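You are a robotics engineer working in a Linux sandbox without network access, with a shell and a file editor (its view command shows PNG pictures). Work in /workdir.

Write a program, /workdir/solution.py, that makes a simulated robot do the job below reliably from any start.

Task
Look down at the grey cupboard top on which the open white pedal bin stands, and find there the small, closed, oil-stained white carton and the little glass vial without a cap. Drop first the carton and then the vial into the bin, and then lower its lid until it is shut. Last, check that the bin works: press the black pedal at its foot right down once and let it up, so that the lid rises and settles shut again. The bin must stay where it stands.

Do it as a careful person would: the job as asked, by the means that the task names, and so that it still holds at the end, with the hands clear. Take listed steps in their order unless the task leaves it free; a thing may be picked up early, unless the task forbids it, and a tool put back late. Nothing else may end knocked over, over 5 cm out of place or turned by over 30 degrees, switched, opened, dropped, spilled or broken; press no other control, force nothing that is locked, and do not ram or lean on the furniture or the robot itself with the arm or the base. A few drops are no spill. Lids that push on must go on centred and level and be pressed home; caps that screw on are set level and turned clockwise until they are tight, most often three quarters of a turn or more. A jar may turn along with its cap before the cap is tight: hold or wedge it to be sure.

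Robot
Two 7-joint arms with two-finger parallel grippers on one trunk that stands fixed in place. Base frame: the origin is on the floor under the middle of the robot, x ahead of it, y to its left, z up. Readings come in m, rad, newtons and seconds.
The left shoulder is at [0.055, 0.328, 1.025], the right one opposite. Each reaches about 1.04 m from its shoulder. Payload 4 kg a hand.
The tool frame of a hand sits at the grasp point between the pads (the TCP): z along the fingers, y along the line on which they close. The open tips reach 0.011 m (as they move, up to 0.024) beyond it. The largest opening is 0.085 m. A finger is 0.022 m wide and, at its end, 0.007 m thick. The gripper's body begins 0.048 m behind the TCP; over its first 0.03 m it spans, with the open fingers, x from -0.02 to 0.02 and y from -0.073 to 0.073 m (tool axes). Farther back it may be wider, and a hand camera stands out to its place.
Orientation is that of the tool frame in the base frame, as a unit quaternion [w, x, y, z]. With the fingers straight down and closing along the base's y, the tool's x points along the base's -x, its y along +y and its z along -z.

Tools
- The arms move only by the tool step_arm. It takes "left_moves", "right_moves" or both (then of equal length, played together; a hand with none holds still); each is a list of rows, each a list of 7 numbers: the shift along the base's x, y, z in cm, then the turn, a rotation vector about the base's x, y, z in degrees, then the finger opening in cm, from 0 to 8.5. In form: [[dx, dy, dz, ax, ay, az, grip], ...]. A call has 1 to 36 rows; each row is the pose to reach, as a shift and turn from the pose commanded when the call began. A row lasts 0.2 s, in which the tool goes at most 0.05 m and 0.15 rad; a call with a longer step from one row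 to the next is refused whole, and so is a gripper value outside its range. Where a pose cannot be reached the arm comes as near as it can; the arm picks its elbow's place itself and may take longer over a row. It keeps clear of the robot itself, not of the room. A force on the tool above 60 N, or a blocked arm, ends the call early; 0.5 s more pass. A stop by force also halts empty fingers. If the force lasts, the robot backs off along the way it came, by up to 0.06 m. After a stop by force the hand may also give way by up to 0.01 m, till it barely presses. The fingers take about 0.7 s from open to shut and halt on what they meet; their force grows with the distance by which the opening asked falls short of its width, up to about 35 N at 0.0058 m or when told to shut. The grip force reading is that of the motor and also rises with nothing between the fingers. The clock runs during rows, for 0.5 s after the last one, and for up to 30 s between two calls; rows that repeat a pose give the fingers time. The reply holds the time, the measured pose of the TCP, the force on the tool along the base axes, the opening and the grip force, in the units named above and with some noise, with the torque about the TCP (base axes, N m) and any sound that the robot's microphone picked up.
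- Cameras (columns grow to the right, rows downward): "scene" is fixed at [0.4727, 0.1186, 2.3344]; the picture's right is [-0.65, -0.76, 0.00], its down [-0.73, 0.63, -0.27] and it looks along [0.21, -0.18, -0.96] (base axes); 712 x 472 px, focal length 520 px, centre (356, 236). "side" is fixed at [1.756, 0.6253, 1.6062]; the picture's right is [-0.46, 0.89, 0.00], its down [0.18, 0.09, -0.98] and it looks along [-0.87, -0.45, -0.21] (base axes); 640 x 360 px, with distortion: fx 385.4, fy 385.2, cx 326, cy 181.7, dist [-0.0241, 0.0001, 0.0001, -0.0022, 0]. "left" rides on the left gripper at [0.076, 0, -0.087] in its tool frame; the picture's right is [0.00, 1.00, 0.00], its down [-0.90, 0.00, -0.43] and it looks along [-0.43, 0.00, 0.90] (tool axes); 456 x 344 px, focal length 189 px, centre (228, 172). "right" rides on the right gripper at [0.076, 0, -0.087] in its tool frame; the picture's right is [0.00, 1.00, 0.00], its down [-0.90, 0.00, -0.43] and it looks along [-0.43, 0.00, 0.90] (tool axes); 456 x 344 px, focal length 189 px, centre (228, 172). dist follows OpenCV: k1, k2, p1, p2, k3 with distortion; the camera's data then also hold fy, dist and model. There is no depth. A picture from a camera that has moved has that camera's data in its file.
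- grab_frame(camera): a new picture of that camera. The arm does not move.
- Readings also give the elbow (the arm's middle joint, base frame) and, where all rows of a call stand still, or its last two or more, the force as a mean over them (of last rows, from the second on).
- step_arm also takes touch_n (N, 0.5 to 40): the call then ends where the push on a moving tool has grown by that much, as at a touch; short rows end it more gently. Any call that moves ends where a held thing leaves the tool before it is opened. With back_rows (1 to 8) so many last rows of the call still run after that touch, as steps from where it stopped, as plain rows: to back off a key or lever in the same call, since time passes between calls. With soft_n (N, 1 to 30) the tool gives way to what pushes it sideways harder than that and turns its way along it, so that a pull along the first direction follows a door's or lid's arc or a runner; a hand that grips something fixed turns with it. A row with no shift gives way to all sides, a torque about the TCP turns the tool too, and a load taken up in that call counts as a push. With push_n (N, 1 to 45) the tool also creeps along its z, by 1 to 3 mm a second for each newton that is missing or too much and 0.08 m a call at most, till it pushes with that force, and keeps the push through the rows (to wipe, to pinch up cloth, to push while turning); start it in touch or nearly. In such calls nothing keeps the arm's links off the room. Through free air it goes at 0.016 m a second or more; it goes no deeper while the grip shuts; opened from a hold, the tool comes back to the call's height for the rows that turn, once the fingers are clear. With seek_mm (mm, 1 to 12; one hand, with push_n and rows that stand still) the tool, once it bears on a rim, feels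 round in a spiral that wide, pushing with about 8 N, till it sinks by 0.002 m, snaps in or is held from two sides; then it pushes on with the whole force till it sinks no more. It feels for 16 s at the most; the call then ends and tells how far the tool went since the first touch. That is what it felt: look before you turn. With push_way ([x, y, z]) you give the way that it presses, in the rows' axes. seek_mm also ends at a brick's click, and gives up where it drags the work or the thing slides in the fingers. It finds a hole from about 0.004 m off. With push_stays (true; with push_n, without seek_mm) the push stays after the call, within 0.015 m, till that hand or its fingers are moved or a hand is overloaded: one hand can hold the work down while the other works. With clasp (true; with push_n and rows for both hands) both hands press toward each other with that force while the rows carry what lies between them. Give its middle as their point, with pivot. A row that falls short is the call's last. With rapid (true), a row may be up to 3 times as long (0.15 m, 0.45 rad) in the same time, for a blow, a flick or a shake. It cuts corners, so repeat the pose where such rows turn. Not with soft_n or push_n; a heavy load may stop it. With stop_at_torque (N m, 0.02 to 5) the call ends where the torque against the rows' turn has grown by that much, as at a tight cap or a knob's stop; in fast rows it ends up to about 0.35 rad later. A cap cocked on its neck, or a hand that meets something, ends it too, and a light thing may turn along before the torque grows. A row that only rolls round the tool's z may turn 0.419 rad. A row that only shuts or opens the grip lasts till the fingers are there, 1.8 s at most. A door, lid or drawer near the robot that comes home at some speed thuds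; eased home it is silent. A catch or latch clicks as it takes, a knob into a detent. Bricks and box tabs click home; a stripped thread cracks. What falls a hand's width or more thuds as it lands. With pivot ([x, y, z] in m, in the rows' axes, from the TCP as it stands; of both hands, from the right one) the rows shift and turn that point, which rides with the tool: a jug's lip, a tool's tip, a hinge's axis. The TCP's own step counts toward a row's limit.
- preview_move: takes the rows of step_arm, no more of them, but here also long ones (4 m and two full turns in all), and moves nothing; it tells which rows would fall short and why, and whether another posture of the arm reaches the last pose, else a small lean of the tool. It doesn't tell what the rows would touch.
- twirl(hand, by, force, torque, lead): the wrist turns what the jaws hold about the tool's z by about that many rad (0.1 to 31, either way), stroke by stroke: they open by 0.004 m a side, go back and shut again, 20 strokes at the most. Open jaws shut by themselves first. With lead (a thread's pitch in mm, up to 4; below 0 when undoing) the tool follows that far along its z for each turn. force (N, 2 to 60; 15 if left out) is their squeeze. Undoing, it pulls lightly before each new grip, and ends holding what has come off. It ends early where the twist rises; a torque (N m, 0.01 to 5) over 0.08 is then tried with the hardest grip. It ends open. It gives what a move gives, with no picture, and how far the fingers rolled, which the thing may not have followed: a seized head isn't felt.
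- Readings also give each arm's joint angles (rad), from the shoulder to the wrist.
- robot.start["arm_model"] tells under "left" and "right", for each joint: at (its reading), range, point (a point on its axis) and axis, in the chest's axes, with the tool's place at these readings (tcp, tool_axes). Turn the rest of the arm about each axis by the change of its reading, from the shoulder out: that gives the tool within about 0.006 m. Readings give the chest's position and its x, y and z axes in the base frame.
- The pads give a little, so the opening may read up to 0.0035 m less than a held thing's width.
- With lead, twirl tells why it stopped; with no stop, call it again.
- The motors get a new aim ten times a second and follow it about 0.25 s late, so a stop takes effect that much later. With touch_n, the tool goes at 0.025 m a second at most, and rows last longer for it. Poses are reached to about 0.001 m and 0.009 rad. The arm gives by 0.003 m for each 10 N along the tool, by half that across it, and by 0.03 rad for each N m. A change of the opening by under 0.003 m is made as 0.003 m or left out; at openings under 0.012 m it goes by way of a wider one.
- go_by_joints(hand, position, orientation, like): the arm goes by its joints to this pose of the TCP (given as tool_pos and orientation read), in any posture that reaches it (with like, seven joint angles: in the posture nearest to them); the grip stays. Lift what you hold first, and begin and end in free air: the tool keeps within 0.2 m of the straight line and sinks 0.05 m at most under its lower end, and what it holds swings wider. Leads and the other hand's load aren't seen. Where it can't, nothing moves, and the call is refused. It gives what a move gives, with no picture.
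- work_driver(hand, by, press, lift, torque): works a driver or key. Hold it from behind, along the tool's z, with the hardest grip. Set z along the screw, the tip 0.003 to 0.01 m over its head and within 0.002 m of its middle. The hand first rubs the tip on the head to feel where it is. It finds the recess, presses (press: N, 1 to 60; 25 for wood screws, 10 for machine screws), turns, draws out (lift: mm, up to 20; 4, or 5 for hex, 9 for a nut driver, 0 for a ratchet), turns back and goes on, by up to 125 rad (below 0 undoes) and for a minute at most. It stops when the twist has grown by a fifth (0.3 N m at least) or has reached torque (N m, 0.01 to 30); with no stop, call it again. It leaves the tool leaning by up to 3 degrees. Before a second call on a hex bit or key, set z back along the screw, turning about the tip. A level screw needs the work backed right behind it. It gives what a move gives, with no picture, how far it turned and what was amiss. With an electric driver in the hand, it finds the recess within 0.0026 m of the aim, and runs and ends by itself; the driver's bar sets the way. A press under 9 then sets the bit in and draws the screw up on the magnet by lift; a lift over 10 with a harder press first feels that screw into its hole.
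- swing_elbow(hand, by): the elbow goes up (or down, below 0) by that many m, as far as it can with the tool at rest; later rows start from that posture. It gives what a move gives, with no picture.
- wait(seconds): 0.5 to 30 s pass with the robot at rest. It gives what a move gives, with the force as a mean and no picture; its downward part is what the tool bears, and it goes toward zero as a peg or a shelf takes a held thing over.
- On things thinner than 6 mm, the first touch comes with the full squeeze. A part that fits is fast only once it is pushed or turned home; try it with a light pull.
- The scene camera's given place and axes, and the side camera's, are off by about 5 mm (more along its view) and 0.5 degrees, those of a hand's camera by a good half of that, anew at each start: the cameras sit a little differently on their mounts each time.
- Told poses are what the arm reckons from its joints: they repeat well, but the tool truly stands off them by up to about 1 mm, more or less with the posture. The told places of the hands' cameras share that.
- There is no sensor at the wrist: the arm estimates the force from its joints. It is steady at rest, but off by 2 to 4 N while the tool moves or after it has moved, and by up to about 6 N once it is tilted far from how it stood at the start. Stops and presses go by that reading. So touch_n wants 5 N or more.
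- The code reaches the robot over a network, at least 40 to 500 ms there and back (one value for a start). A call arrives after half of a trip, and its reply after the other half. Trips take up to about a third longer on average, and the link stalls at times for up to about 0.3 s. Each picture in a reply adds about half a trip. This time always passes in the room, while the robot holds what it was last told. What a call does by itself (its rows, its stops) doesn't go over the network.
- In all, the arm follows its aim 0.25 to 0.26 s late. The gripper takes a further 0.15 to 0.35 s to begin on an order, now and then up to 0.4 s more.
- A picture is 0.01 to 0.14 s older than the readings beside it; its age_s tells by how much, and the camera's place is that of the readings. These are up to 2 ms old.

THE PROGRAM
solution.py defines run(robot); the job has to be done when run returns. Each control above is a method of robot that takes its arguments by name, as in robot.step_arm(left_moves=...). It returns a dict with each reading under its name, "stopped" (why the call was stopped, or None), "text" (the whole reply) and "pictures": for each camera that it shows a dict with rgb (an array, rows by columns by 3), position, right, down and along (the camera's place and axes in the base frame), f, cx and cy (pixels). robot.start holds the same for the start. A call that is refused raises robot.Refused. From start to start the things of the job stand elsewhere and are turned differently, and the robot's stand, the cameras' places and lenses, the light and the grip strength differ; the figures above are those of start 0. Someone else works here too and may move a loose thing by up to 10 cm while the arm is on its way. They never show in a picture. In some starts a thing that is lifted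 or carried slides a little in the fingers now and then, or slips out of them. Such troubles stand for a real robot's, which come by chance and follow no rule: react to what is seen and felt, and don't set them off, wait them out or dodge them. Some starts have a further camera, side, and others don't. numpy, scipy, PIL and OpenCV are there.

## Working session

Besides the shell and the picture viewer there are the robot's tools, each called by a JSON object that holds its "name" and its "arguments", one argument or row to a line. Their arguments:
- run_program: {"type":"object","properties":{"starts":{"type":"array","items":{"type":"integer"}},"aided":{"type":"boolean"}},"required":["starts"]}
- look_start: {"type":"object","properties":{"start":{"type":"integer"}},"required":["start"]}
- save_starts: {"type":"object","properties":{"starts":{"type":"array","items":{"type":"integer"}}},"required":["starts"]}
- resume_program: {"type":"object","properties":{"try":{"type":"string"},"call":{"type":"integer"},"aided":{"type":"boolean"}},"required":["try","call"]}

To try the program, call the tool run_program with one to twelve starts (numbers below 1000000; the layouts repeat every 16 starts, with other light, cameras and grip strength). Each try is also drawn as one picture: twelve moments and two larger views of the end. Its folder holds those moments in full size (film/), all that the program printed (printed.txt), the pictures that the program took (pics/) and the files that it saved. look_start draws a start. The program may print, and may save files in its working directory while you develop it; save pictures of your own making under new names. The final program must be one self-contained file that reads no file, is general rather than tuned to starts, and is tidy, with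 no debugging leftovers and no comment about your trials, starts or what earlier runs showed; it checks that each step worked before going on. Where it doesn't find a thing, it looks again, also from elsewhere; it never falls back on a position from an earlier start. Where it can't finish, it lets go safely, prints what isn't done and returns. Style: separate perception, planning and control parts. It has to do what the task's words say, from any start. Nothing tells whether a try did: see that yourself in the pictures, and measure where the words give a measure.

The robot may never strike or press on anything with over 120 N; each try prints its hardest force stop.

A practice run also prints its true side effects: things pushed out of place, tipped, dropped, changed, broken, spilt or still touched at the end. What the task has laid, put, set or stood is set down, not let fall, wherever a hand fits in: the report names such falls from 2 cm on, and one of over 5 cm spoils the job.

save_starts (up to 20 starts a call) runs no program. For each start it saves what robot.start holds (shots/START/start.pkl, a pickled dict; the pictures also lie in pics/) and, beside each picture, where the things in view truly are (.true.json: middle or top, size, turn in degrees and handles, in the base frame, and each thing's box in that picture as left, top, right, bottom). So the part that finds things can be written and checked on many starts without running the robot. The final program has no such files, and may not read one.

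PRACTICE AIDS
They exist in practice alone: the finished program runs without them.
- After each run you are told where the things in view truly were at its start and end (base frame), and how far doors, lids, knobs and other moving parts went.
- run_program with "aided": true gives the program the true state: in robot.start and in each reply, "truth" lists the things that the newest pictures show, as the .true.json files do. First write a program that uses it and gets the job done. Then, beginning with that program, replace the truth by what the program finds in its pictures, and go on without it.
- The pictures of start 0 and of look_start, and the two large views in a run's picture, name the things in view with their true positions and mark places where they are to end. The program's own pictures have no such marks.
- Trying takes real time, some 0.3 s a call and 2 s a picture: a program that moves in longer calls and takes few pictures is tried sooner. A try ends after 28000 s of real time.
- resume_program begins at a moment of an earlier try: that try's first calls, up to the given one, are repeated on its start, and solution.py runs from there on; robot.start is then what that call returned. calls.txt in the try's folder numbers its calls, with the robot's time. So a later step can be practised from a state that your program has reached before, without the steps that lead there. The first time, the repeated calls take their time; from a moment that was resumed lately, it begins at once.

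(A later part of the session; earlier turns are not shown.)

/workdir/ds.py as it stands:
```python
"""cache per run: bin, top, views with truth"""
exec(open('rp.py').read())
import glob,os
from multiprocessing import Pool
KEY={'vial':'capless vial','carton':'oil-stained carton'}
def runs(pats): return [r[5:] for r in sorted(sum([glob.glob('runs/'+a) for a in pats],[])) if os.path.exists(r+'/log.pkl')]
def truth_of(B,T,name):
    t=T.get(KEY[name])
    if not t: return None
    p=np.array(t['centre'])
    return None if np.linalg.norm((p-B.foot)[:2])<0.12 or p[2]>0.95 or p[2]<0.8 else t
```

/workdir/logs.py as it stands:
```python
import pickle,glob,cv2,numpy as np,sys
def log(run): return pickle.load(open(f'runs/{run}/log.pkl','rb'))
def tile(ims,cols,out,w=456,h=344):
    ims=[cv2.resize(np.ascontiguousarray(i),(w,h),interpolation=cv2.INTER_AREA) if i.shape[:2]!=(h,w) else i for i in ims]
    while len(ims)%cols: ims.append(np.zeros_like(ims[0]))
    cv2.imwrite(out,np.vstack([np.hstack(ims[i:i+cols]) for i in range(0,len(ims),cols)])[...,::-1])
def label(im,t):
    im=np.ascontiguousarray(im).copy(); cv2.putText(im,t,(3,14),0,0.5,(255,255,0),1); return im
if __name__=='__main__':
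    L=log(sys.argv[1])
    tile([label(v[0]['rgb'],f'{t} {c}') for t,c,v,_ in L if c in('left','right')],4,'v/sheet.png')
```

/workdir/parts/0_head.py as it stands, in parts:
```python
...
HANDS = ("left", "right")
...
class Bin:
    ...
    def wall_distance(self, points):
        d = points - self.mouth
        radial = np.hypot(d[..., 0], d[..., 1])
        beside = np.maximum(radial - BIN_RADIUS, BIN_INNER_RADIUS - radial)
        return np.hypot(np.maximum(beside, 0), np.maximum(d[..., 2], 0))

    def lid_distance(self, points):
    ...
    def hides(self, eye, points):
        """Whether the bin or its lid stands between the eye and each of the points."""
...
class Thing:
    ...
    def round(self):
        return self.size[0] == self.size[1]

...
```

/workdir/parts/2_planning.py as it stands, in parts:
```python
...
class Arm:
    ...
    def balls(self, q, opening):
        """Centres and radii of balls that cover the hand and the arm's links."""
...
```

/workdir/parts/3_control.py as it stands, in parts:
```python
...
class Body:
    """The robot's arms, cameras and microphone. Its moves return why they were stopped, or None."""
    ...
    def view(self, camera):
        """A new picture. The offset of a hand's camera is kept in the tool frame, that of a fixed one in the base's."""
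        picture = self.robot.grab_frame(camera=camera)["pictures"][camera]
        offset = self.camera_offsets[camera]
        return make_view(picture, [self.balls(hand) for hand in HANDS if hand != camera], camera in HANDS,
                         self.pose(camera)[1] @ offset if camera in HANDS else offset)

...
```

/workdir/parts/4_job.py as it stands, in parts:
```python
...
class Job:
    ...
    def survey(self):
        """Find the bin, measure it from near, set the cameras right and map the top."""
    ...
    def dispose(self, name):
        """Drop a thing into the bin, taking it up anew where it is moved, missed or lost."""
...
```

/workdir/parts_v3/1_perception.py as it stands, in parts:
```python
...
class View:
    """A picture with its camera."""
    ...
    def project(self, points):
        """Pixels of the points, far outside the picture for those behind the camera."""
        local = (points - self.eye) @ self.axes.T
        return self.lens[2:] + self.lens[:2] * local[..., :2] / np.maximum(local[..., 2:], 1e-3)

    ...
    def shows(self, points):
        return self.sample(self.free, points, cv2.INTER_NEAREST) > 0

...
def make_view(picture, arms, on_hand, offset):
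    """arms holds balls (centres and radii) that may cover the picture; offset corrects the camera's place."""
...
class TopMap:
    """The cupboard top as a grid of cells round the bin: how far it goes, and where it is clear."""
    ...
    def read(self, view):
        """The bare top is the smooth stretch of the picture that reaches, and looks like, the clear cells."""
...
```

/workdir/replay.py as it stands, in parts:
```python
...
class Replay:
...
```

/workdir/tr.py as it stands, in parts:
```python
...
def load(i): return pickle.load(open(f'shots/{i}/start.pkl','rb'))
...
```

{"name": "run_program", "arguments": {
  "starts": [205,221,237,241],
  "aided": true
}}

```text
start 205: the program ran to its end; ended at 283 s after 119 calls; force stops 0; side effects: none; picture: runs/043_start205/film.png
truly, at the start (base frame, m): oil-stained carton middle [0.661, 0.691, 0.88], turned -97.0 degrees; capless vial middle [0.674, -0.048, 0.877], turned -162.0 degrees; pedal bin lid middle [0.815, 0.175, 1.334], turned to 94.0 degrees (shut 0.0, open 94.0); pedal middle [0.604, 0.386, 0.899], turned to -0.0 degrees (shut 0.0, open 6.0); spray bottle trigger middle [0.52, -0.628, 1.045], turned to -0.0 degrees (shut 0.0, open 20.0); sponge middle [0.52, -0.518, 0.836]; spray bottle middle [0.52, -0.665, 0.955], turned -90.0 degrees
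truly, at the end (base frame, m): oil-stained carton middle [0.714, 0.293, 0.904], turned -50.0 degrees; bin top [0.71, 0.28, 0.884], turned -135.0 degrees; capless vial middle [0.742, 0.332, 0.934], turned -127.0 degrees; pedal bin lid middle [0.709, 0.281, 1.223], turned to -0.0 degrees (shut 0.0, open 94.0); pedal middle [0.604, 0.386, 0.899], turned to -0.0 degrees (shut 0.0, open 6.0); spray bottle trigger middle [0.52, -0.628, 1.045], turned to -0.0 degrees (shut 0.0, open 20.0)
truly, parts that move: pedal bin lid turns from 0 (shut) to 94 (open) degrees: 94 at the start, -0 to 94 on the way, -0 at the end; pedal turns from 0 (shut) to 6 (open) degrees: -0 at the start, -0 to 6.5 on the way, -0 at the end; spray bottle trigger turns from 0 (shut) to 20 (open) degrees: -0 at the start, -0 to -0 on the way, -0 at the end; carton lid turns from 0 (shut) to 165 (open) degrees: -0 at the start, -0 to -0 on the way, -0 at the end; sample box lid turns from 0 (shut) to 115 (open) degrees: -0 at the start, -0 to -0 on the way, -0 at the end
bin 0.712 0.280 0.860 135.7; #28 carton 0.664 0.693 172 0.78(6); #32 c l 2.7 o74 t36 l0; near 0.83 0.83 ; grip 19N; [49 thud, thud] #58 vial 0.677 -0.049 0 0.74(6); #61 v l 1.6 o52 t24 l0; near 0.80 0.83 ; grip 36N; [72 thud] unseen;   refused go_by_joints it found no way there; nothing moved
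  refused go_by_joints it found no way there; nothing moved
#84 l l 1.3; #101 p l 1.6; [104 click] The job is done.

start 221: the program ran to its end; ended at 285 s after 117 calls; force stops 0; side effects: none; picture: runs/043_start221/film.png
truly, at the start (base frame, m): oil-stained carton middle [0.661, 0.691, 0.88], turned -97.0 degrees; pedal bin lid middle [0.815, 0.175, 1.334], turned to 94.0 degrees (shut 0.0, open 94.0); pedal middle [0.604, 0.386, 0.899], turned to -0.0 degrees (shut 0.0, open 6.0); spray bottle trigger middle [0.52, -0.628, 1.045], turned to -0.0 degrees (shut 0.0, open 20.0); sponge middle [0.52, -0.518, 0.836]; spray bottle middle [0.52, -0.665, 0.955], turned -90.0 degrees
truly, at the end (base frame, m): oil-stained carton middle [0.712, 0.299, 0.904], turned -68.0 degrees; bin top [0.71, 0.28, 0.884], turned -135.0 degrees; capless vial middle [0.737, 0.237, 0.891], turned -31.0 degrees; pedal bin lid middle [0.709, 0.281, 1.223], turned to -0.0 degrees (shut 0.0, open 94.0); pedal middle [0.604, 0.386, 0.899], turned to -0.0 degrees (shut 0.0, open 6.0); spray bottle trigger middle [0.52, -0.628, 1.045], turned to -0.0 degrees (shut 0.0, open 20.0)
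truly, parts that move: pedal bin lid turns from 0 (shut) to 94 (open) degrees: 94 at the start, -0 to 94 on the way, -0 at the end; pedal turns from 0 (shut) to 6 (open) degrees: -0 at the start, -0 to 6.5 on the way, -0 at the end; spray bottle trigger turns from 0 (shut) to 20 (open) degrees: -0 at the start, -0 to -0 on the way, -0 at the end; carton lid turns from 0 (shut) to 165 (open) degrees: -0 at the start, -0 to -0 on the way, -0 at the end; sample box lid turns from 0 (shut) to 115 (open) degrees: -0 at the start, -0 to -0 on the way, -0 at the end
bin 0.712 0.280 0.860 134.9; #26 carton 0.660 0.692 172 0.72(6); #30 c l 2.4 o74 t36 l0; near 0.83 0.86 ; grip 11N; [47 thud] #56 vial 0.674 -0.046 0 0.74(6); #59 v l 1.7 o52 t24 l0; near 0.78 0.80 ; grip 20N; [70 thud]   refused go_by_joints it found no way there; nothing moved
  refused go_by_joints it found no way there; nothing moved
#82 l l 1.3; #99 p l 1.7; [102 click] The job is done.

start 237: the program ran to its end; ended at 329 s after 126 calls; force stops 0; side effects: none; picture: runs/043_start237/film.png
truly, at the start (base frame, m): oil-stained carton middle [0.661, 0.691, 0.88], turned -97.0 degrees; pedal bin lid middle [0.815, 0.175, 1.334], turned to 94.0 degrees (shut 0.0, open 94.0); pedal middle [0.604, 0.386, 0.899], turned to -0.0 degrees (shut 0.0, open 6.0); spray bottle trigger middle [0.52, -0.628, 1.045], turned to -0.0 degrees (shut 0.0, open 20.0); sponge middle [0.52, -0.518, 0.836]; spray bottle middle [0.52, -0.665, 0.955], turned -90.0 degrees
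truly, at the end (base frame, m): bin top [0.71, 0.28, 0.884], turned -135.0 degrees; capless vial middle [0.702, 0.28, 0.934], turned -94.0 degrees; pedal bin lid middle [0.709, 0.281, 1.223], turned to -0.0 degrees (shut 0.0, open 94.0); pedal middle [0.604, 0.386, 0.899], turned to -0.0 degrees (shut 0.0, open 6.0); spray bottle trigger middle [0.52, -0.628, 1.045], turned to -0.0 degrees (shut 0.0, open 20.0)
truly, parts that move: pedal bin lid turns from 0 (shut) to 94 (open) degrees: 94 at the start, -0 to 94 on the way, -0 at the end; pedal turns from 0 (shut) to 6 (open) degrees: -0 at the start, -0 to 6.5 on the way, -0 at the end; spray bottle trigger turns from 0 (shut) to 20 (open) degrees: -0 at the start, -0 to -0 on the way, -0 at the end; carton lid turns from 0 (shut) to 165 (open) degrees: -0 at the start, -0 to -0 on the way, -0 at the end; sample box lid turns from 0 (shut) to 115 (open) degrees: -0 at the start, -0 to -0 on the way, -0 at the end
bin 0.711 0.282 0.860 135.4; #27 carton 0.661 0.692 173 0.68(6); #31 c l 2.3 o74 t36 l0; near 0.79 0.85 ; grip 14N; [48 thud] #60 vial 0.676 -0.046 0 0.66(6); #67 v l 1.9 o52 t24 l0; near 0.79 0.83 ; grip 22N; [78 thud] unseen;   refused go_by_joints it found no way there; nothing moved
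  refused go_by_joints it found no way there; nothing moved
#91 l l 1.2; #108 p l 1.7; [111 click] The job is done.

start 241: the program ran to its end; ended at 372 s after 145 calls; force stops 0; side effects: none; picture: runs/043_start241/film.png
truly, at the start (base frame, m): oil-stained carton middle [0.606, -0.112, 0.88], turned 74.0 degrees; capless vial middle [0.619, -0.713, 0.877], turned -113.0 degrees; pedal bin lid middle [0.785, -0.465, 1.334], turned to 94.0 degrees (shut 0.0, open 94.0); pedal middle [0.574, -0.254, 0.899], turned to -0.0 degrees (shut 0.0, open 6.0); pedal bin middle [0.68, -0.36, 1.032], turned -135.0 degrees; carton lid middle [0.606, -0.112, 0.902], turned to -0.0 degrees (shut 0.0, open 165.0)
truly, at the end (base frame, m): oil-stained carton middle [0.718, -0.35, 0.904], turned 85.0 degrees; pedal bin lid middle [0.679, -0.359, 1.223], turned to -0.0 degrees (shut 0.0, open 94.0); pedal middle [0.574, -0.254, 0.899], turned to -0.0 degrees (shut 0.0, open 6.0)
truly, parts that move: pedal bin lid turns from 0 (shut) to 94 (open) degrees: 94 at the start, -0 to 94 on the way, -0 at the end; pedal turns from 0 (shut) to 6 (open) degrees: -0 at the start, -0 to 6.5 on the way, -0 at the end; carton lid turns from 0 (shut) to 165 (open) degrees: -0 at the start, -0 to -0 on the way, -0 at the end; sample box lid turns from 0 (shut) to 115 (open) degrees: -0 at the start, -0 to -0 on the way, -0 at the end
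bin 0.680 -0.361 0.860 135.2; #35 carton 0.605 -0.113 165 0.88(6); #43 c r 0.8 o74 t0 l0; GONE - ; #52 carton 0.606 -0.113 165 0.88(2); #58 c r 0.6 o74 t0 l0; near - 0.80 ; grip 18N; [75 thud] #84 vial 0.619 -0.711 0 0.71(6); #87 v r 1.4 o52 t24 l0; near 0.77 0.80 ; grip 43N; [98 thud] #107 l r 1.2; #126 p r 1.7; [129 click] The job is done.
```

```bash
cd /workdir; ls runs/043_start241/pics | grep png | tr '\n' ' '; sed -n 36,62p runs/043_start241/calls.txt | tr '\n' ';'; cat parts/1_perception.py | sed -n 1,250p
```

```text
000_left.png 000_right.png 000_scene.png 000_side.png 001_left.png 002_right.png 003_scene.png 004_side.png 011_left.png 018_left.png 022_left.png 023_right.png 028_right.png 033_right.png 037_scene.png 038_side.png 039_scene.png 044_left.png 054_scene.png 055_side.png 056_right.png 058_scene.png 066_left.png 073_scene.png 074_side.png 075_right.png 077_right.png 100_right.png 101_scene.png 105_right.png 108_scene.png 109_side.png 110_right.png 112_right.png 127_right.png 131_scene.png 132_side.png 142_scene.png 143_side.png 148_scene.png 149_side.png 152_scene.png 153_side.png 160_scene.png 161_side.png 172_scene.png 173_side.png 36 89.8 s go_by_joints;37 91.4 s go_by_joints;38 94.3 s go_by_joints;39 97.3 s go_by_joints;40 99.8 s go_by_joints;41 103.5 s go_by_joints;42 103.8 s grab_frame;43 104.2 s grab_frame;44 104.7 s grab_frame;45 106.0 s step_arm;46 106.4 s grab_frame;47 111.0 s go_by_joints;48 112.8 s go_by_joints;49 115.3 s go_by_joints;50 118.0 s go_by_joints;51 121.0 s go_by_joints;52 121.2 s grab_frame;53 144.8 s go_by_joints;54 147.2 s go_by_joints;55 151.2 s go_by_joints;56 153.5 s go_by_joints;57 153.8 s grab_frame;58 154.2 s grab_frame;59 154.8 s grab_frame;60 156.6 s step_arm;61 156.8 s grab_frame;62 159.4 s step_arm;

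# ---------------------------------------------------------------- perception: pictures and outlines

# What the open gripper covers of its own camera's picture: one half, in focal lengths from the centre.
GRIPPER_IN_PICTURE = np.array([(0, 0.61), (0.24, 0.61), (0.41, 0.7), (0.41, 0.62), (0.32, 0.4), (0.32, 0.11),
                               (0.58, 0.11), (0.7, 0.33), (0.86, 0.41), (1, 0.38), (1.6, 0.72), (1.6, 1.5), (0, 1.5)])
CLEAR_EDGE, FAINT_EDGE = 0.3, 0.06      # steps in log lightness: black against light, and light against grey


@dataclass(frozen=True)
class View:
    """A picture with its camera."""
    colour: np.ndarray      # logarithms of red, green and blue
    grey: np.ndarray        # their mean
    free: np.ndarray        # 1 where the robot does not cover the picture
    eye: np.ndarray
    axes: np.ndarray        # rows: right, down, along
    lens: np.ndarray        # fx, fy, cx, cy

    def project(self, points):
        """Pixels of the points, far outside the picture for those behind the camera."""
        local = (points - self.eye) @ self.axes.T
        return self.lens[2:] + self.lens[:2] * local[..., :2] / np.maximum(local[..., 2:], 1e-3)

    def sample(self, image, points, how=cv2.INTER_LINEAR):
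        """Values of an image at rows and columns of points, 0 outside it."""
        return cv2.remap(image, self.project(points).astype(np.float32), None, how)

    def shifted(self, offset):
        return replace(self, eye=self.eye + offset)

    def shows(self, points):
        return self.sample(self.free, points, cv2.INTER_NEAREST) > 0

    def pixel_size(self, point):
        return np.linalg.norm(point - self.eye) / self.lens[0]

    def along_sight(self, points, height):
        """Where the lines of sight through the points reach a height."""
        rays = points - self.eye
        return self.eye + rays * (height - self.eye[2]) / np.minimum(rays[..., 2:], -1e-3)


def make_view(picture, arms, on_hand, offset):
    """arms holds balls (centres and radii) that may cover the picture; offset corrects the camera's place."""
    rgb = np.ascontiguousarray(picture["rgb"], np.uint8)
    fx, fy, cx, cy = lens = np.array([picture["f"], picture.get("fy", picture["f"]), picture["cx"], picture["cy"]])
    free = np.zeros(rgb.shape[:2], np.uint8)
    free[3:-3, 3:-3] = 1
    if picture.get("dist") is not None:
        matrix = np.array([[fx, 0, cx], [0, fy, cy], [0, 0, 1]])
        rgb, free = (cv2.undistort(image, matrix, np.array(picture["dist"], float)) for image in (rgb, free))
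    colour = np.log(cv2.GaussianBlur(rgb.astype(np.float32), (0, 0), 0.6) + 25)
    view = View(colour, colour.mean(2), free, np.array(picture["position"]) + offset,
                np.array([picture["right"], picture["down"], picture["along"]]), lens)
    for centres, radii in arms:
        depths = (centres - view.eye) @ view.axes[2]
        for centre, radius, depth, pixel in zip(centres, radii, depths, view.project(centres)):
            if depth > 2 * radius:
                size = fx * (radius + 0.008) * np.linalg.norm(centre - view.eye) / depth ** 2
                cv2.circle(free, np.rint(pixel).astype(int).tolist(), int(size), 0, -1)
    if on_hand:
        for side in (1, -1):
            cv2.fillPoly(free, [np.rint(lens[2:] + lens[:2] * GRIPPER_IN_PICTURE * (side, 1)).astype(np.int32)], 0)
    return view


def edge(points, lighter, facing=0):
    """An outline: for each point, in a thing's own frame, its place, the way to the edge's lighter side
    and the way it faces (0 where it shows from all sides)."""
    return np.stack(np.broadcast_arrays(points, unit(lighter), facing), 1)


def straight_edge(start, end, count, lighter, facing=0):
    return edge(np.linspace(start, end, count + 2)[1:-1], lighter, facing)


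def circle(count, gap=0.0):
    """Level unit vectors all round, but for a gap on both sides of x."""
    return level(np.linspace(gap, 2 * np.pi - gap, count, endpoint=gap > 0))


def oriented(outline, poses):
    """An outline turned by the yaw of each of the poses (x, y, z, yaw)."""
    return np.moveaxis(np.tensordot(outline, turned(poses[:, 3:] * UP), (-1, -1)), -2, 0)


def edge_strengths(view, outline, poses, reach, half):
    """For each pose and point, the step in lightness across the edge (-1 to 1), and whether it is in view."""
    points, ways, facing = np.moveaxis(oriented(outline, poses), 2, 0)
    points = points + poses[:, None, :3]
    ways = ways * max(reach, view.pixel_size(points[0].mean(0)))
    shown = view.shows(points + ways) & view.shows(points - ways) & (((view.eye - points) * facing).sum(-1) >= 0)
    steps = (view.sample(view.grey, points + ways) - view.sample(view.grey, points - ways)) * shown
    return steps / (np.abs(steps) + half), shown


def support(views, outline, poses, reach, half, signed=True):
    """How well the views bear out an outline at each pose, up to 1; a step of the size half counts half."""
    strengths, shown = map(np.hstack, zip(*(edge_strengths(view, outline, poses, reach, half) for view in views)))
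    return (strengths if signed else np.abs(strengths)).sum(1) / np.maximum(shown.sum(1), 0.3 * len(outline))


def fitted(views, outline, pose, freedom, reaches, half, signed=True):
    """Climb to the best supported pose, from coarse to fine; freedom scales the steps in x, y, z and yaw."""
    moves = 0.6 * np.array(list(product(*[(0, -step, step) if step else (0,) for step in freedom])))
    for reach in reaches:
        for _ in range(6):
            scores = support(views, outline, pose + reach * moves, reach, half, signed)
            pose = pose + reach * moves[scores.argmax()]
            if scores.argmax() == 0:
                break
    return pose, scores.max()


def hand_camera_offset(sights):
    """How far a hand's camera sits off its told place, in the tool frame.

    It is read from where the open fingertips show in the (view, tool pose) pairs.
    """
    side, inner, outer, tip = FINGER_WIDTH / 2, FULL_OPENING / 2, FULL_OPENING / 2 + FINGER_THICKNESS, 0.0095
    finger = np.vstack([straight_edge((side, inner, tip), (side, outer, tip), 5, (1, 0, 1)),
                        straight_edge((side, inner, tip), (-side, inner, tip), 8, (0, -1, 1)),
                        straight_edge((-side, inner, tip), (-side, inner, tip - 0.034), 10, (-1, -1, 0)),
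                        straight_edge((side, outer, tip), (side, outer, tip - 0.012), 5, (1, 1, 0))])
    views = [replace(view, eye=(view.eye - at) @ rot, axes=view.axes @ rot, free=np.ones_like(view.free))
             for view, (at, rot) in sights]
    pose, _ = fitted(views, np.vstack([finger, finger * (1, -1, 1)]), np.zeros(4), (1, 1, 1, 0),
                     (0.004, 0.002, 0.001, 0.0004), CLEAR_EDGE)
    return -pose[:3]


# ---------------------------------------------------------------- perception: the bin

def body_outline(is_open):
    """The black bands at the bin's foot and rim, and the edge of its black inside."""
    ring = circle(48)
    wall = (BIN_RADIUS - 0.002) * ring
    bands = [edge(wall + 0.022 * UP, UP - ring, ring), edge(wall + (BIN_HEIGHT - 0.007) * UP, ring - UP, ring)]
    return np.vstack(bands + [edge(wall - 0.0055 * ring + BIN_HEIGHT * UP, ring, UP)] * is_open)


def pedal_outline():
    side, root, height, facing = PEDAL_WIDTH / 2, PEDAL_NEAR + 0.015, PEDAL_HEIGHT - 0.003, (1, 0, 0.1)
    return np.vstack([
        straight_edge((PEDAL_NEAR, -side, PEDAL_HEIGHT), (PEDAL_NEAR, side, PEDAL_HEIGHT), 6, (-1, 0, 1), facing),
        straight_edge((PEDAL_FAR, -side, height), (PEDAL_FAR, side, height), 8, (1, 0, 0), facing),
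        straight_edge((root, side, height), (PEDAL_FAR, side, height), 6, (0, 1, 0), facing),
        straight_edge((root, -side, height), (PEDAL_FAR, -side, height), 6, (0, -1, 0), facing)])


def lid_outline(angle):
    """The white lid's rim, its two faces as they show from the side, and its dark tab."""
    middle, outward, normal = Bin(np.zeros(3), 0.0).lid_frame(angle)
    rim, inner = circle(30, 25 * DEG), BIN_RADIUS / 2 * circle(10)
    near, far, side = BIN_RADIUS, BIN_RADIUS + TAB_LENGTH, TAB_WIDTH / 2
    outline = np.vstack([edge(BIN_RADIUS * rim, -rim), edge(inner, UP), edge(inner + 0.8 * LID_DOME * UP, -UP),
                         straight_edge((near, -side, 0), (near, side, 0), 5, (-1, 0, 0)),
                         straight_edge((far, -side, 0), (far, side, 0), 5, (1, 0, 0)),
                         straight_edge((near, side, 0), (far, side, 0), 3, (0, 1, 0)),
                         straight_edge((near, -side, 0), (far, -side, 0), 3, (0, -1, 0))])
    outline = outline @ np.array([outward, (0, 1, 0), normal])
    outline[:, 0] += middle
    return outline


def bin_outline(lid):
    return np.vstack([body_outline(lid > 0), pedal_outline(), lid_outline(lid)])


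def fit_bin(views, guess, finest):
    """The bin that stands near a guess, at whatever heading, and its support."""
    place, _ = fitted(views, body_outline(guess.lid > 0), guess.pose, (1, 1, 1, 0), (0.024, 0.012, 0.006), CLEAR_EDGE)
    outline, poses = bin_outline(guess.lid), place + np.outer(np.arange(0, 360, 3) * DEG, (0, 0, 0, 1))
    totals = sum(edge_strengths(view, outline, poses, 0.008, CLEAR_EDGE)[0].sum(1) for view in views)
    reaches = np.geomspace(0.008, finest, 4)
    pose, score = fitted(views, outline, poses[totals.argmax()], (1, 1, 1, 6), reaches, CLEAR_EDGE)
    return replace(guess, foot=pose[:3], heading=wrapped(pose[3])), score


def find_bin(views, lid):
    """The bin to a few centimetres, sought wherever the arms reach."""
    places = np.array(list(product(np.arange(0.3, 1.05, 0.02), np.arange(-0.8, 0.8, 0.02), CUPBOARD_SIZE[2:], [0])))
    scores = support(views, body_outline(lid > 0), places, 0.02, 2 * CLEAR_EDGE)
    found = []
    for _ in range(3):
        place = places[scores.argmax()]
        scores[np.linalg.norm(places - place, axis=1) < 0.08] = -1
        found.append(fit_bin(views, Bin(place[:3], 0.0, lid), 0.006))
    return max(found, key=lambda entry: entry[1])[0]


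def fixed_camera_offset(view, bin_):
    """The shift of a fixed camera that brings the bin in its picture to where it is known to stand."""
    reaches = (0.024, 0.012, 0.006, 0.003)
    pose, score = fitted([view], bin_outline(bin_.lid), bin_.pose, (1, 1, 1, 0), reaches, CLEAR_EDGE)
    return (bin_.foot - pose[:3]) * (score > 0.25)


def has_moved(views, bin_):
    """Whether the views show the bin clearly away from where it is held to stand."""
    outline = body_outline(False)
    poses = bin_.pose + np.array(list(product(*[np.arange(-0.12, 0.121, 0.006)] * 2, [0], [0])))
    scores = support(views, outline, poses, 0.005, CLEAR_EDGE)
    here = np.linalg.norm(poses - bin_.pose, axis=1) < 0.013
    return scores.max() > max(1.5 * scores[here].max(), 0.2)


def lid_angle(views, bin_):
    """0 where white covers the black mouth, else the raised lid's angle; None where the mouth is out of view."""
    ring = circle(24)
    mouth = bin_.mouth + np.linspace(0.2, 0.8, 5)[:, None, None] * BIN_RADIUS * ring
    round_foot = bin_.foot + (BIN_RADIUS + np.linspace(0.03, 0.09, 5))[:, None, None] * ring
    black = []
    for view in views:
        beside = view.shows(round_foot) & ~bin_.hides(view.eye, round_foot)
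        if beside.any() and unit(view.eye - bin_.mouth)[2] > 0.5:
            grey_top = np.median(view.sample(view.grey, round_foot)[beside])
            black += list(view.sample(view.grey, mouth)[view.shows(mouth)] < grey_top - 0.35)
    if len(black) < 40:
        return None
    if np.mean(black) < 0.1:
        return 0.0
    angles = np.arange(40, 96, 2) * DEG
    return max(angles, key=lambda angle: support(views, lid_outline(angle), bin_.pose[None], 0.006, CLEAR_EDGE)[0])


def lies_in_bin(view, bin_, name):
    """Whether a light patch of the thing's size shows on the bin's black floor, beside the pedal's lever."""
    step = 0.002
    along, side = np.meshgrid(*[np.arange(-0.13, 0.13, step)] * 2)
    cells = bin_.foot + 0.04 * UP + along[..., None] * bin_.front + side[..., None] * bin_.across
    floor = view.shows(cells) & (np.hypot(along, side) < 0.103) & ((along < 0.04) | (np.abs(side) > 0.02))
    disc = cv2.getStructuringElement(cv2.MORPH_ELLIPSE, (31, 31))
    light = cv2.morphologyEx(view.sample(view.grey, cells), cv2.MORPH_TOPHAT, disc) > 0.25
    areas = np.bincount(ndimage.label(floor & light)[0].ravel())[1:] * step ** 2
    least, most = (0.0015, 0.012) if name == "carton" else (0.0002, 0.0012)
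    return bool(((areas > least) & (areas < most)).any())


# ---------------------------------------------------------------- perception: the cupboard top

CELL = 0.003


def opened(cells, radius):
    """The cells without the parts that are too narrow to hold a disc of this radius."""
    size = 2 * round(radius / CELL) + 1
    disc = cv2.getStructuringElement(cv2.MORPH_ELLIPSE, (size, size))
```

```bash
cd /workdir; cat parts/1_perception.py | sed -n 251,500p
```

```text
    return cv2.morphologyEx(np.uint8(cells), cv2.MORPH_OPEN, disc) > 0


def distance_to(cells):
    return np.minimum(cv2.distanceTransform(np.uint8(~cells), cv2.DIST_L2, 5) * CELL, 2)


@dataclass(frozen=True)
class Reading:
    """What one view tells of each cell of the cupboard top."""
    view: View
    shown: np.ndarray       # in the picture, and not at a grazing angle
    seen: np.ndarray        # not hidden by the bin, either
    bare: np.ndarray
    covered: np.ndarray     # by something well larger than the vial
    lightness: np.ndarray   # against that of the bare top
    tint: np.ndarray        # red, green and blue, likewise


class TopMap:
    """The cupboard top as a grid of cells round the bin: how far it goes, and where it is clear."""

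    def __init__(self, bin_, views):
        """Grow the bare top from the bin's foot through the views."""
        steps = np.arange(-0.78, 0.78, CELL)
        self.bin = bin_
        self.cells = bin_.foot + np.stack(np.meshgrid(steps, steps, [0], indexing="ij"), -1)[:, :, 0]
        radial = np.linalg.norm(self.cells - bin_.foot, axis=-1)
        self.round_bin = radial < BIN_RADIUS + 0.07
        self.at_bin = (radial < BIN_RADIUS + 0.02) | (bin_.pedal_distance(self.cells + PEDAL_HEIGHT * UP) < 0.025)
        self.clear, self.beyond = np.zeros_like(self.at_bin), np.zeros_like(radial)
        votes = np.zeros_like(radial)
        for view in views:
            reading = self.read(view)
            votes += reading.bare - 0.3 * (reading.seen & ~reading.bare)
            self.clear |= reading.bare
        self.cupboard = self.fit_cupboard(votes)
        within = self.cupboard.distance(self.cells) == 0
        self.clear &= within
        if self.clear.sum() * CELL ** 2 < 0.05:
            raise Trouble("the cupboard top was not made out")
        self.beyond = distance_to(within) - distance_to(~within)
        self.to_clutter = self.measure_clutter()

    def fit_cupboard(self, votes):
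        """The cupboard, placed and turned so that its top takes in the most votes."""
        fits, size = [], np.rint(np.divide(CUPBOARD_SIZE[:2], 2 * CELL)).astype(int)
        for yaw in np.arange(0, 180, 1.5) * DEG:
            cells = self.bin.foot + (self.cells[::2, ::2] - self.bin.foot) @ turned(yaw * UP).T
            sums = ndimage.uniform_filter(self.at(votes, cells), size, mode="constant")
            fits.append((sums.max(), Thing("cupboard", cells.reshape(-1, 3)[sums.argmax()], yaw, CUPBOARD_SIZE)))
        return max(fits, key=lambda fit: fit[0])[1]

    def measure_clutter(self):
        return distance_to(opened(~self.clear & ~self.at_bin & (self.beyond < -0.025), 0.011))

    def at(self, grid, points):
        index = np.clip(np.rint((points[..., :2] - self.cells[0, 0, :2]) / CELL).astype(int), 0, len(grid) - 1)
        return grid[index[..., 0], index[..., 1]]

    def spots(self):
        """Places to look at that together cover the top."""
        shares = np.array(list(product((-0.125, 0.125, -0.375, 0.375), (-0.25, 0.25), [0])))
        spots = self.cupboard.foot + shares * CUPBOARD_SIZE @ turned(self.cupboard.yaw * UP).T
        return [spot for spot in spots if not self.at(self.at_bin, spot)]

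    def read(self, view):
        """The bare top is the smooth stretch of the picture that reaches, and looks like, the clear cells."""
        smooth = cv2.GaussianBlur(view.colour, (0, 0), 1.1)
        slope = np.sqrt(sum(np.square(part) for part in np.gradient(smooth, axis=(0, 1))).mean(2))
        flat = cv2.morphologyEx(np.uint8((slope < 0.012) & (view.free > 0)), cv2.MORPH_OPEN, np.ones((3, 3)))
        patches = cv2.dilate(np.float32(cv2.connectedComponents(flat, connectivity=4)[1]), np.ones((5, 5)))
        rays = view.eye - self.cells
        steep = rays[..., 2] > 0.5 * np.hypot(rays[..., 0], rays[..., 1])
        shown = view.shows(self.cells) & steep & (self.beyond < 0.05)
        seen = shown.copy()
        seen[shown] = ~self.bin.hides(view.eye, self.cells[shown])
        patches = view.sample(patches, self.cells, cv2.INTER_NEAREST).astype(int) * seen
        colours = view.sample(smooth, self.cells)
        usable = (patches > 0) & ~self.at_bin
        known = usable & (distance_to(~self.clear) > 0.015 if self.clear.any() else self.round_bin)
        if known.sum() < 100:
            return Reading(view, *np.zeros((5, *seen.shape), bool), np.zeros_like(colours))
        colours -= np.percentile(colours[known], 65, axis=0)
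        lightness = colours.mean(-1)
        tint = colours - lightness[..., None]
        alike = (patches > 0) & (np.abs(tint).max(-1) < 0.07) & (np.abs(lightness) < 0.5)
        seeds = (known | usable & self.round_bin) & alike & (np.abs(lightness) < 0.12)
        areas = np.bincount(patches.ravel()) * CELL ** 2
        bare = ((np.bincount(patches[seeds], minlength=len(areas)) > 30) & (areas > 0.008))[patches] & alike
        covered = opened(seen & ~bare & (self.beyond < -0.03), 0.012 + 2.5 * view.pixel_size(self.cells[known][0]))
        return Reading(view, shown, seen, bare, covered, lightness, tint)

    def renew(self, reading, thing):
        """Take over what a close view shows round a thing that is to be picked up."""
        itself = [thing.distance(reading.view.along_sight(self.cells, thing.foot[2] + share * thing.size[2])) < 0.022
                  for share in (0, 0.5, 1)]
        blocked = reading.covered & (thing.distance(self.cells) < 0.15)
        self.clear = (self.clear | reading.bare) & ~blocked | np.any(itself, 0)
        self.to_clutter = self.measure_clutter()


# ---------------------------------------------------------------- perception: the carton and the vial

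# How the carton may rest: its size, its slope, how high its middle is raised by what lies under it, and the odds.
CARTON_RESTS = ((CARTON_SIZE, 0, 0, 1), (UPENDED_CARTON_SIZE, 0, 0, 0.75),
                (CARTON_SIZE, 29 * DEG, 0.027, 0.85), (CARTON_SIZE, 0, PEDAL_HEIGHT, 0.85))


def box_outline(size, slope=0):
    """The edges of a box's top, and then in the same order those of its underside."""
    length, width, height = size
    corners = np.array([(1, 1, 0), (-1, 1, 0), (-1, -1, 0), (1, -1, 0), (1, 1, 0)]) * (length / 2, width / 2, 0)
    waist = np.vstack([straight_edge(a, b, 4 + int(np.linalg.norm(b - a) / 0.02), -(a + b), a + b)
                       for a, b in zip(corners, corners[1:])])
    half = np.outer((1, 0, 0), height / 2 * UP)
    return np.vstack([edge(waist[:, 0], waist[:, 1]) + half, waist - half]) @ turned((0, slope, 0)) + half


def carton_looks(top, reading, outline, poses):
    """For each pose, how far the box's top is white or stained, times how far what lies round it is grey."""
    view, feet, height = reading.view, poses[:, None, :3], top.bin.foot[2]
    upper, lower = np.split(oriented(outline, poses), 2, axis=1)
    facing = ((view.eye - feet) * lower[:, :, 2]).sum(-1, keepdims=True) > 0
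    margin = 0.01 + 4 * view.pixel_size(poses[0, :3])
    outer = view.along_sight(feet + np.where(facing, lower[:, :, 0], upper[:, :, 0]) - margin * upper[:, :, 1], height)
    inner = feet + 0.65 * upper[:, :, 0] + 0.35 * upper[:, :, 0].mean(1, keepdims=True)
    outside_bin = np.linalg.norm((inner - top.bin.foot)[..., :2], axis=-1).min(1) > BIN_RADIUS
    inner = view.along_sight(inner, height)
    around = np.maximum(np.median(top.at(reading.lightness, outer), 1, keepdims=True), -0.18)
    red, green, _ = tint = np.moveaxis(top.at(reading.tint, inner), -1, 0)
    white = (top.at(reading.lightness, inner) > around + 0.03) & (np.abs(tint).max(0) < 0.1) & (green < 0.05)
    right_colour = top.at(reading.shown & ~reading.bare, inner) & (white | (red > np.maximum(0.08, 1.5 * green)))
    neutral = reading.seen & (top.beyond < -0.02) & (np.abs(reading.tint).max(-1) < 0.07)
    room = np.select([reading.bare | neutral & (reading.lightness < 0.03), neutral], [1, -1], 0.6)
    return outside_bin * right_colour.mean(1) * np.maximum(top.at(room, outer).mean(1), 0)


def find_cartons(top, reading):
    """What may be the carton, however it rests, each with a score of up to 1."""
    view, found = reading.view, []
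    pale = (distance_to(reading.bare | ~reading.shown) > 0.008) & (reading.lightness > -0.15)
    cells = top.cells[::3, ::3][top.beyond[::3, ::3] < 0.01]
    for size, slope, rise, odds in CARTON_RESTS:
        outline, crowns = box_outline(size, slope), cells + (rise + size[2]) * UP
        places = cells[top.at(pale, view.along_sight(crowns, top.bin.foot[2])) & ~top.bin.hides(view.eye, crowns)]
        if not len(places):
            continue
        yaws = np.arange(0, 360 if slope else 180, 12) * DEG
        poses = np.array([(*place, yaw) for place in places + rise * UP for yaw in yaws])
        scores = carton_looks(top, reading, outline, poses)
        best = np.argsort(-scores)[:800]
        poses, scores = poses[best], scores[best] * support([view], outline, poses[best], 0.006, FAINT_EDGE, False)
        for _ in range(3):
            pose, freedom = poses[scores.argmax()], (1, 1, 0, 2 / size[0])
            scores[np.linalg.norm(poses[:, :3] - pose[:3], axis=1) < 0.06] = 0
            pose, edges = fitted([view], outline, pose, freedom, (0.006, 0.003, 0.0015), FAINT_EDGE, False)
            lighter = support([view], np.split(outline, 2)[0], pose[None], 0.0015, FAINT_EDGE)[0]
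            looks = carton_looks(top, reading, outline, pose[None])[0]
            score = odds * (0.7 * edges + 0.3 * lighter) * looks
            found.append((score, np.sqrt(odds) * edges, Thing("carton", pose[:3], pose[3], size)))
    return without_rivals(view, found)


def without_rivals(view, found):
    """Of (score, fit, thing) that show in one place, the thing that fits best, with the best score."""
    found, kept = sorted(found, key=lambda entry: -entry[0]), []
    while found:
        best, _, first = found[0]
        same = [np.linalg.norm(view.along_sight(thing.middle, first.middle[2]) - first.middle) < 0.06
                for _, _, thing in found]
        rivals = [entry for entry in compress(found, same) if entry[0] >= min(best, 0.5 * best)]
        kept.append((max(rivals, key=lambda entry: entry[1])[2], best))
        found = list(compress(found, np.logical_not(same)))
    return kept


def fit_vial(view, cell, size, outline, yaws, signed):
    """Pose and support of a vial whose middle shows at about this cell."""
    foot = view.along_sight(cell, cell[2] + size[2] / 2) - size[2] / 2 * UP
    step = 0.003 if signed else 0.002
    poses = np.append(foot, 0) + list(product(*[np.arange(-0.015, 0.016, step)] * 2, [0], yaws))
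    scores = sum(support([view], outline, poses, step, FAINT_EDGE, how) for how in {signed, True})
    return fitted([view], outline, poses[scores.argmax()], (1, 1, 0, 60 * signed), (0.0015, 0.001), FAINT_EDGE, signed)


def vial_at(top, view, cell, busy):
    """The vial that best explains a spot, and its score.

    A lying one shows as two light blocks, its powder and its lip; an upright one as a light disc over its foot.
    """
    def quiet_rays(pose, size):
        middle = view.along_sight(pose[:3] + size[2] / 2 * UP, cell[2])
        rays = middle + np.linspace(0.022, 0.046, 4)[:, None, None] * circle(32)
        return np.maximum(1 - top.at(busy, rays).min(0) / top.at(busy, cell), 0)

    ends = [np.split(box_outline((length, width, 0.009)), 2)[0] + np.diag([along, 0, 0])
            for along, length, width in ((-0.0125, 0.008, 0.014), (0.015, 0.004, 0.011))]
    pose, _ = fit_vial(view, cell, LYING_VIAL_SIZE, np.vstack(ends), np.arange(0, 360, 15) * DEG, True)
    shines = [support([view], end, pose[None], 0.002, FAINT_EDGE)[0] for end in ends]
    if min(shines) > 0.55:
        score = np.mean(shines) * quiet_rays(pose, LYING_VIAL_SIZE).mean()
        return Thing("vial", pose[:3], pose[3], LYING_VIAL_SIZE), score
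    ring = circle(20)
    crown = edge(VIAL_TOP_RADIUS * ring + VIAL_SIZE[2] * UP, -ring)
    foot = edge(VIAL_SIZE[0] / 2 * ring, -ring, ring)[::2]
    pose, edges = fit_vial(view, cell, VIAL_SIZE, np.vstack([crown, foot]), [0], False)
    shine = edge_strengths(view, crown, pose[None], 0.002, FAINT_EDGE)[0][0]
    all_round = (ndimage.uniform_filter1d(shine, 5, mode="wrap").min() + shine.mean()) / 2
    return Thing("vial", pose[:3], 0.0, VIAL_SIZE), max(edges * quiet_rays(pose, VIAL_SIZE).min(), all_round)


def find_vials(top, reading):
    """What may be the vial, each with a score of up to 1: small spots on the grey with edges in all directions."""
    view, found = reading.view, []
    if not reading.bare.any():
        return []
    down, right = np.gradient(view.grey)
    damping, on_top = (np.hypot(down, right) + 0.03) ** 2, distance_to(~reading.seen) > 0.004
    a, b, c = (cv2.GaussianBlur(view.sample(part / damping, top.cells) * on_top, (0, 0), 0.007 / CELL)
               for part in (down * down, down * right, right * right))
    spotted = (a + c) / 2 - np.hypot((a - c) / 2, b)
    peaks = (spotted == ndimage.maximum_filter(spotted, 11)) & (spotted > 2 * np.median(spotted[reading.bare]) + 0.008)
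    pedal = top.bin.pedal_distance(view.along_sight(top.cells, top.bin.pedal[2])) < 0.005
    peaks &= on_top & (top.beyond < 0.01) & (distance_to(pedal | ~view.shows(top.cells)) > 0.015)
    past_clutter = np.min([top.at(top.to_clutter, view.along_sight(top.cells, top.bin.foot[2] + height))
                           for height in (0, 0.035, 0.07)], 0) > 0.006
    alone = past_clutter | (distance_to(reading.covered) > 0.02)
    grey = (np.abs(reading.lightness + 0.1) < 0.45) & (np.abs(reading.tint).max(-1) < 0.07)
    grey = np.where(on_top & (top.beyond < 0), grey, 0.75)
    for cell in top.cells[peaks & (alone | (distance_to(reading.bare) < 0.025))]:
        among_grey = top.at(grey, cell + 0.03 * circle(20)).mean()
        if among_grey > 0.6:
            vial, score = vial_at(top, view, cell, a + c)
            beside_clutter = top.at(top.to_clutter, vial.foot) > 0 and (score > 0.65 or not vial.round)
            if top.at(top.beyond, vial.foot) < 0 and (top.at(alone, cell) or beside_clutter):
                found.append((vial, among_grey * score))
    return found


def find_things(name, top, reading, least):
    """(thing, score) for what scores at least so much, best first."""
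    found = (find_cartons if name == "carton" else find_vials)(top, reading)
    return sorted((entry for entry in found if entry[1] >= least), key=lambda entry: -entry[1])
```

```bash
cd /workdir; python3 - <<'E'
from PIL import Image
fs=['044_left','056_right','075_right','077_right']
ims=[Image.open(f'runs/043_start241/pics/{f}.png').convert('RGB') for f in fs]
W=Image.new('RGB',(456*2,344*2))
for i,m in enumerate(ims): W.paste(m,((i%2)*456,(i//2)*344))
W.save('v/a.png')
E
cat replay.py; cat rp3.py | head -20
```

```text
import pickle,glob,cv2,os,numpy as np
class End(Exception): pass
def load_log(run):
    start,log=pickle.load(open(f'/workdir/runs/{run}/log.pkl','rb'))
    pics=[p for p in sorted(glob.glob(f'/workdir/runs/{run}/pics/*.png')) if not os.path.basename(p).startswith('000')]
    i=0
    for n,k,x in log:
        if n=='grab_frame':
            assert pics[i].endswith(k['camera']+'.png'),(pics[i],k)
            x['pictures'][k['camera']]['rgb']=cv2.imread(pics[i])[...,::-1].copy(); i+=1
    return start,log
class Replay:
    offline=1
    class Refused(Exception): pass
    def __init__(s,run,until=10**6): s.start,s.calls=load_log(run); s.i=0; s.until=until
    def __getattr__(s,n):
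        def f(**k):
            if s.i>=min(len(s.calls),s.until): raise End('end')
            m,kk,x=s.calls[s.i]; s.i+=1
            if m!=n: raise End(f'diverged at {s.i}: {n} for {m}')
            if x is None: raise s.Refused()
            return x
        return f
"""replay a run offline with the current parts; collects (call index, camera, view, truth) and the job"""
import sys,io,contextlib,pickle
from replay import *
from logs import tile,label
for f in ('0_head','1_perception','2_planning','3_control','4_job'): exec(compile(open(f'parts_v3/{f}.py').read(),f,'exec'))
np.set_printoptions(precision=3,suppress=True,linewidth=200)
def rgb(v): return np.clip(np.exp(v.colour)-25,0,255).astype(np.uint8)
def views_of(run):
    """all views after the survey, made with the survey's calibration"""
    R=Replay(run); job=Job(R)
    import os
    c=f'runs/{run}/cache.pkl'
    if os.path.exists(c): job.bin,job.body.camera_offsets,n=pickle.load(open(c,'rb'))
    else:
        job.survey(); n=R.i; pickle.dump((job.bin,job.body.camera_offsets,n),open(c,'wb'))
    b=job.body; b.state=R.start; out=[]; T={t['name']:t for t in R.start.get('truth',[])}
    aided=bool(T)
    if not aided:
        from tr import truth
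        T=truth(int(run.split('start')[1])%16)
```

View /workdir/v/a.png

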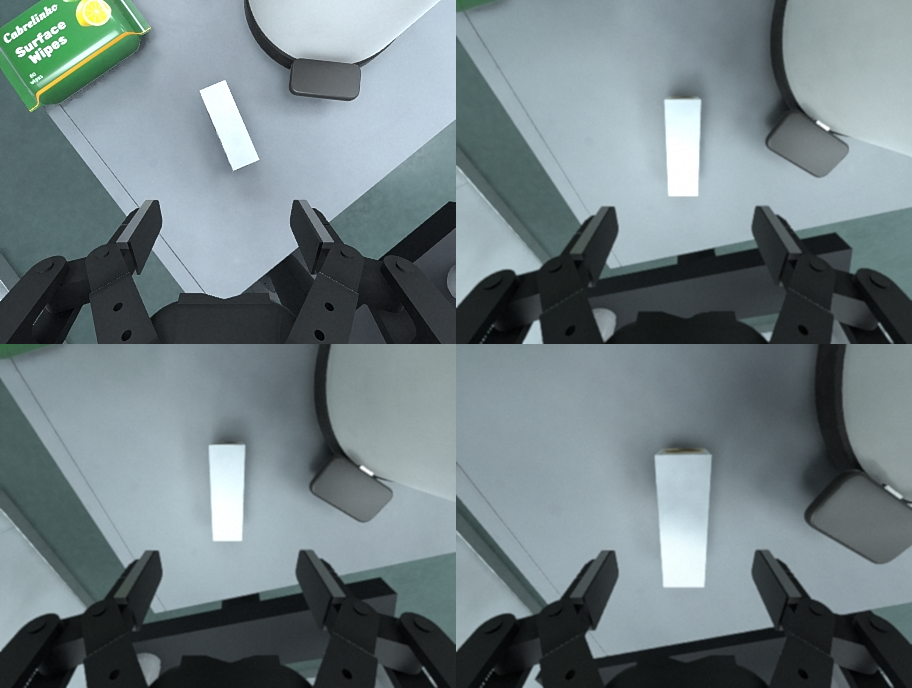

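```bash
cd /workdir; cat > t55.py <<'E'
exec(open('rp.py').read())
R=Replay('043_start241'); job=Job(R); job.survey()
_f=find_things; store=[]
def find_things(name,top,reading,least):
    r=_f(name,top,reading,least); store.append((R.i,reading,top.clear.copy())); print(R.i,name,[(t.foot.round(3),round(s,2)) for t,s in r[:2]],'bare',reading.bare.sum(),'shown',reading.shown.sum(),'seen',reading.seen.sum()); return r
R.until=47
try: job.dispose('carton')
except End as e: print(e)
pickle.dump((vars(job.top)|{'bin':None,'cupboard':None},job.bin.foot,job.bin.heading,[(i,vars(r)|{'view':vars(r.view)},c) for i,r,c in store[-2:]]),open('g241.pkl','wb'))
i,r,c=store[-1]
im=np.hstack([np.dstack([r.shown*80+r.bare*170,r.seen*80+c*100,r.covered*255]),np.dstack([np.clip(128+200*r.lightness,0,255)]*3)]).astype(np.uint8)
cv2.imwrite('v/a.png',im[...,::-1])
E
time python3 t55.py
```

```text
31 carton [(array([ 0.607, -0.111,  0.86 ]), np.float64(0.81))] bare 21564 shown 60126 seen 40452
31 carton [(array([ 0.606, -0.113,  0.86 ]), np.float64(0.75))] bare 17480 shown 57516 seen 32161
31 carton [(array([ 0.605, -0.114,  0.86 ]), np.float64(0.72))] bare 15462 shown 50993 seen 32158
31 carton [(array([ 0.605, -0.112,  0.86 ]), np.float64(0.7))] bare 20385 shown 55548 seen 37925
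31 carton [] bare 20885 shown 49993 seen 34522
35 carton [(array([ 0.605, -0.113,  0.86 ]), np.float64(0.88))] bare 14970 shown 27074 seen 23943
44 carton [] bare 0 shown 0 seen 0
46 carton [(array([ 0.608, -0.111,  0.86 ]), np.float64(0.74))] bare 18970 shown 56582 seen 36908
end
real	0m42.369s
user	0m36.241s
sys	0m12.116s
```

```bash
cd /workdir; cat > t56.py <<'E'
exec(open('rp.py').read())
tv,foot,heading,S=pickle.load(open('g241.pkl','rb'))
i,r,c=S[0]; v=View(**r['view']); print(i,v.free.mean(),v.eye,v.axes)
smooth = cv2.GaussianBlur(v.colour, (0, 0), 1.1)
slope = np.sqrt(sum(np.square(part) for part in np.gradient(smooth, axis=(0, 1))).mean(2))
flat = cv2.morphologyEx(np.uint8((slope < 0.012) & (v.free > 0)), cv2.MORPH_OPEN, np.ones((3, 3)))
top=TopMap.__new__(TopMap); vars(top).update(tv); top.bin=Bin(foot,heading)
rays = v.eye - top.cells
steep = rays[..., 2] > 0.5 * np.hypot(rays[..., 0], rays[..., 1])
shown = v.shows(top.cells) & steep & (top.beyond < 0.05)
seen = shown.copy(); seen[shown] = ~top.bin.hides(v.eye, top.cells[shown])
print(shown.sum(),seen.sum(),c.sum(),top.bin.lid_distance(v.eye),top.bin.wall_distance(v.eye))
cv2.imwrite('v/a.png',np.hstack([v.free*255,flat*255]))
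E
python3 t56.py
```

```text
44 0.0 [ 0.679 -0.132  1.111] [[-0.268 -0.964  0.001]
 [-0.868  0.241  0.434]
 [-0.419  0.115 -0.901]]
0 0 39470 0.32486208870177674 0.1035818101741243
```

```bash
cd /workdir; python3 - <<'E'
p='parts/1_perception.py'; s=open(p).read()
old='''        for centre, radius, depth, pixel in zip(centres, radii, depths, view.project(centres)):
            if depth > 2 * radius:
                size = fx * (radius + 0.008) * np.linalg.norm(centre - view.eye) / depth ** 2
'''
new='''        for centre, radius, depth, pixel in zip(centres, radii + 0.008, depths, view.project(centres)):
            if depth > 2 * radius:
                size = fx * radius * np.linalg.norm(centre - view.eye) / depth ** 2
'''
assert old in s
open(p,'w').write(s.replace(old,new))
E
cat > t57.py <<'E'
exec(open('ds.py').read())
def one(run):
    try: s,l=pickle.load(open(f'runs/{run}/log.pkl','rb'))
    except Exception: return []
    if 'arm_model' not in s: return []
    import types
    b=Body(types.SimpleNamespace(start=s)); out=[]
    for i,(n,k,x) in enumerate(l):
        if x is None: continue
        if n=='grab_frame':
            c=k['camera']; p=dict(x['pictures'][c])
            if 'position' not in p: continue
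            p['rgb']=np.zeros((344,456,3) if c in HANDS else (472,712,3) if c=='scene' else (360,640,3),np.uint8); p['dist']=None
            v=make_view(p,[b.balls(h) for h in HANDS if h!=c],c in HANDS,np.zeros(3)); out.append((v.free.mean(),run,i+1,c))
        else: b.state=x
    return out
with Pool(2) as P: r=sum(P.map(one,runs(['02*','03*','04*'])),[])
for c in ('left','right','scene','side'):
    q=sorted(e for e in r if e[3]==c); print(c,len(q),[(round(a,2),b,i) for a,b,i,_ in q[:4]],np.median([e[0] for e in q]))
E
time python3 t57.py
```

```text
left 894 [(np.float64(0.69), '023_start106', 12), (np.float64(0.69), '027_start112', 12), (np.float64(0.69), '029_start170', 12), (np.float64(0.69), '023_start105', 12)] 0.6944678192574459
right 910 [(np.float64(0.69), '028_start160', 19), (np.float64(0.69), '023_start106', 19), (np.float64(0.69), '023_start105', 19), (np.float64(0.69), '023_start96', 19)] 0.6944678192574459
scene 697 [(np.float64(0.74), '038_start224', 55), (np.float64(0.75), '038_start224', 31), (np.float64(0.76), '038_start224', 24), (np.float64(0.76), '038_start224', 26)] 0.8774340601790135
side 431 [(np.float64(0.75), '025_start123', 48), (np.float64(0.75), '026_start123', 48), (np.float64(0.75), '025_start123', 32), (np.float64(0.75), '026_start123', 32)] 0.8909375
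real	0m15.547s
user	0m27.857s
sys	0m2.525s
```

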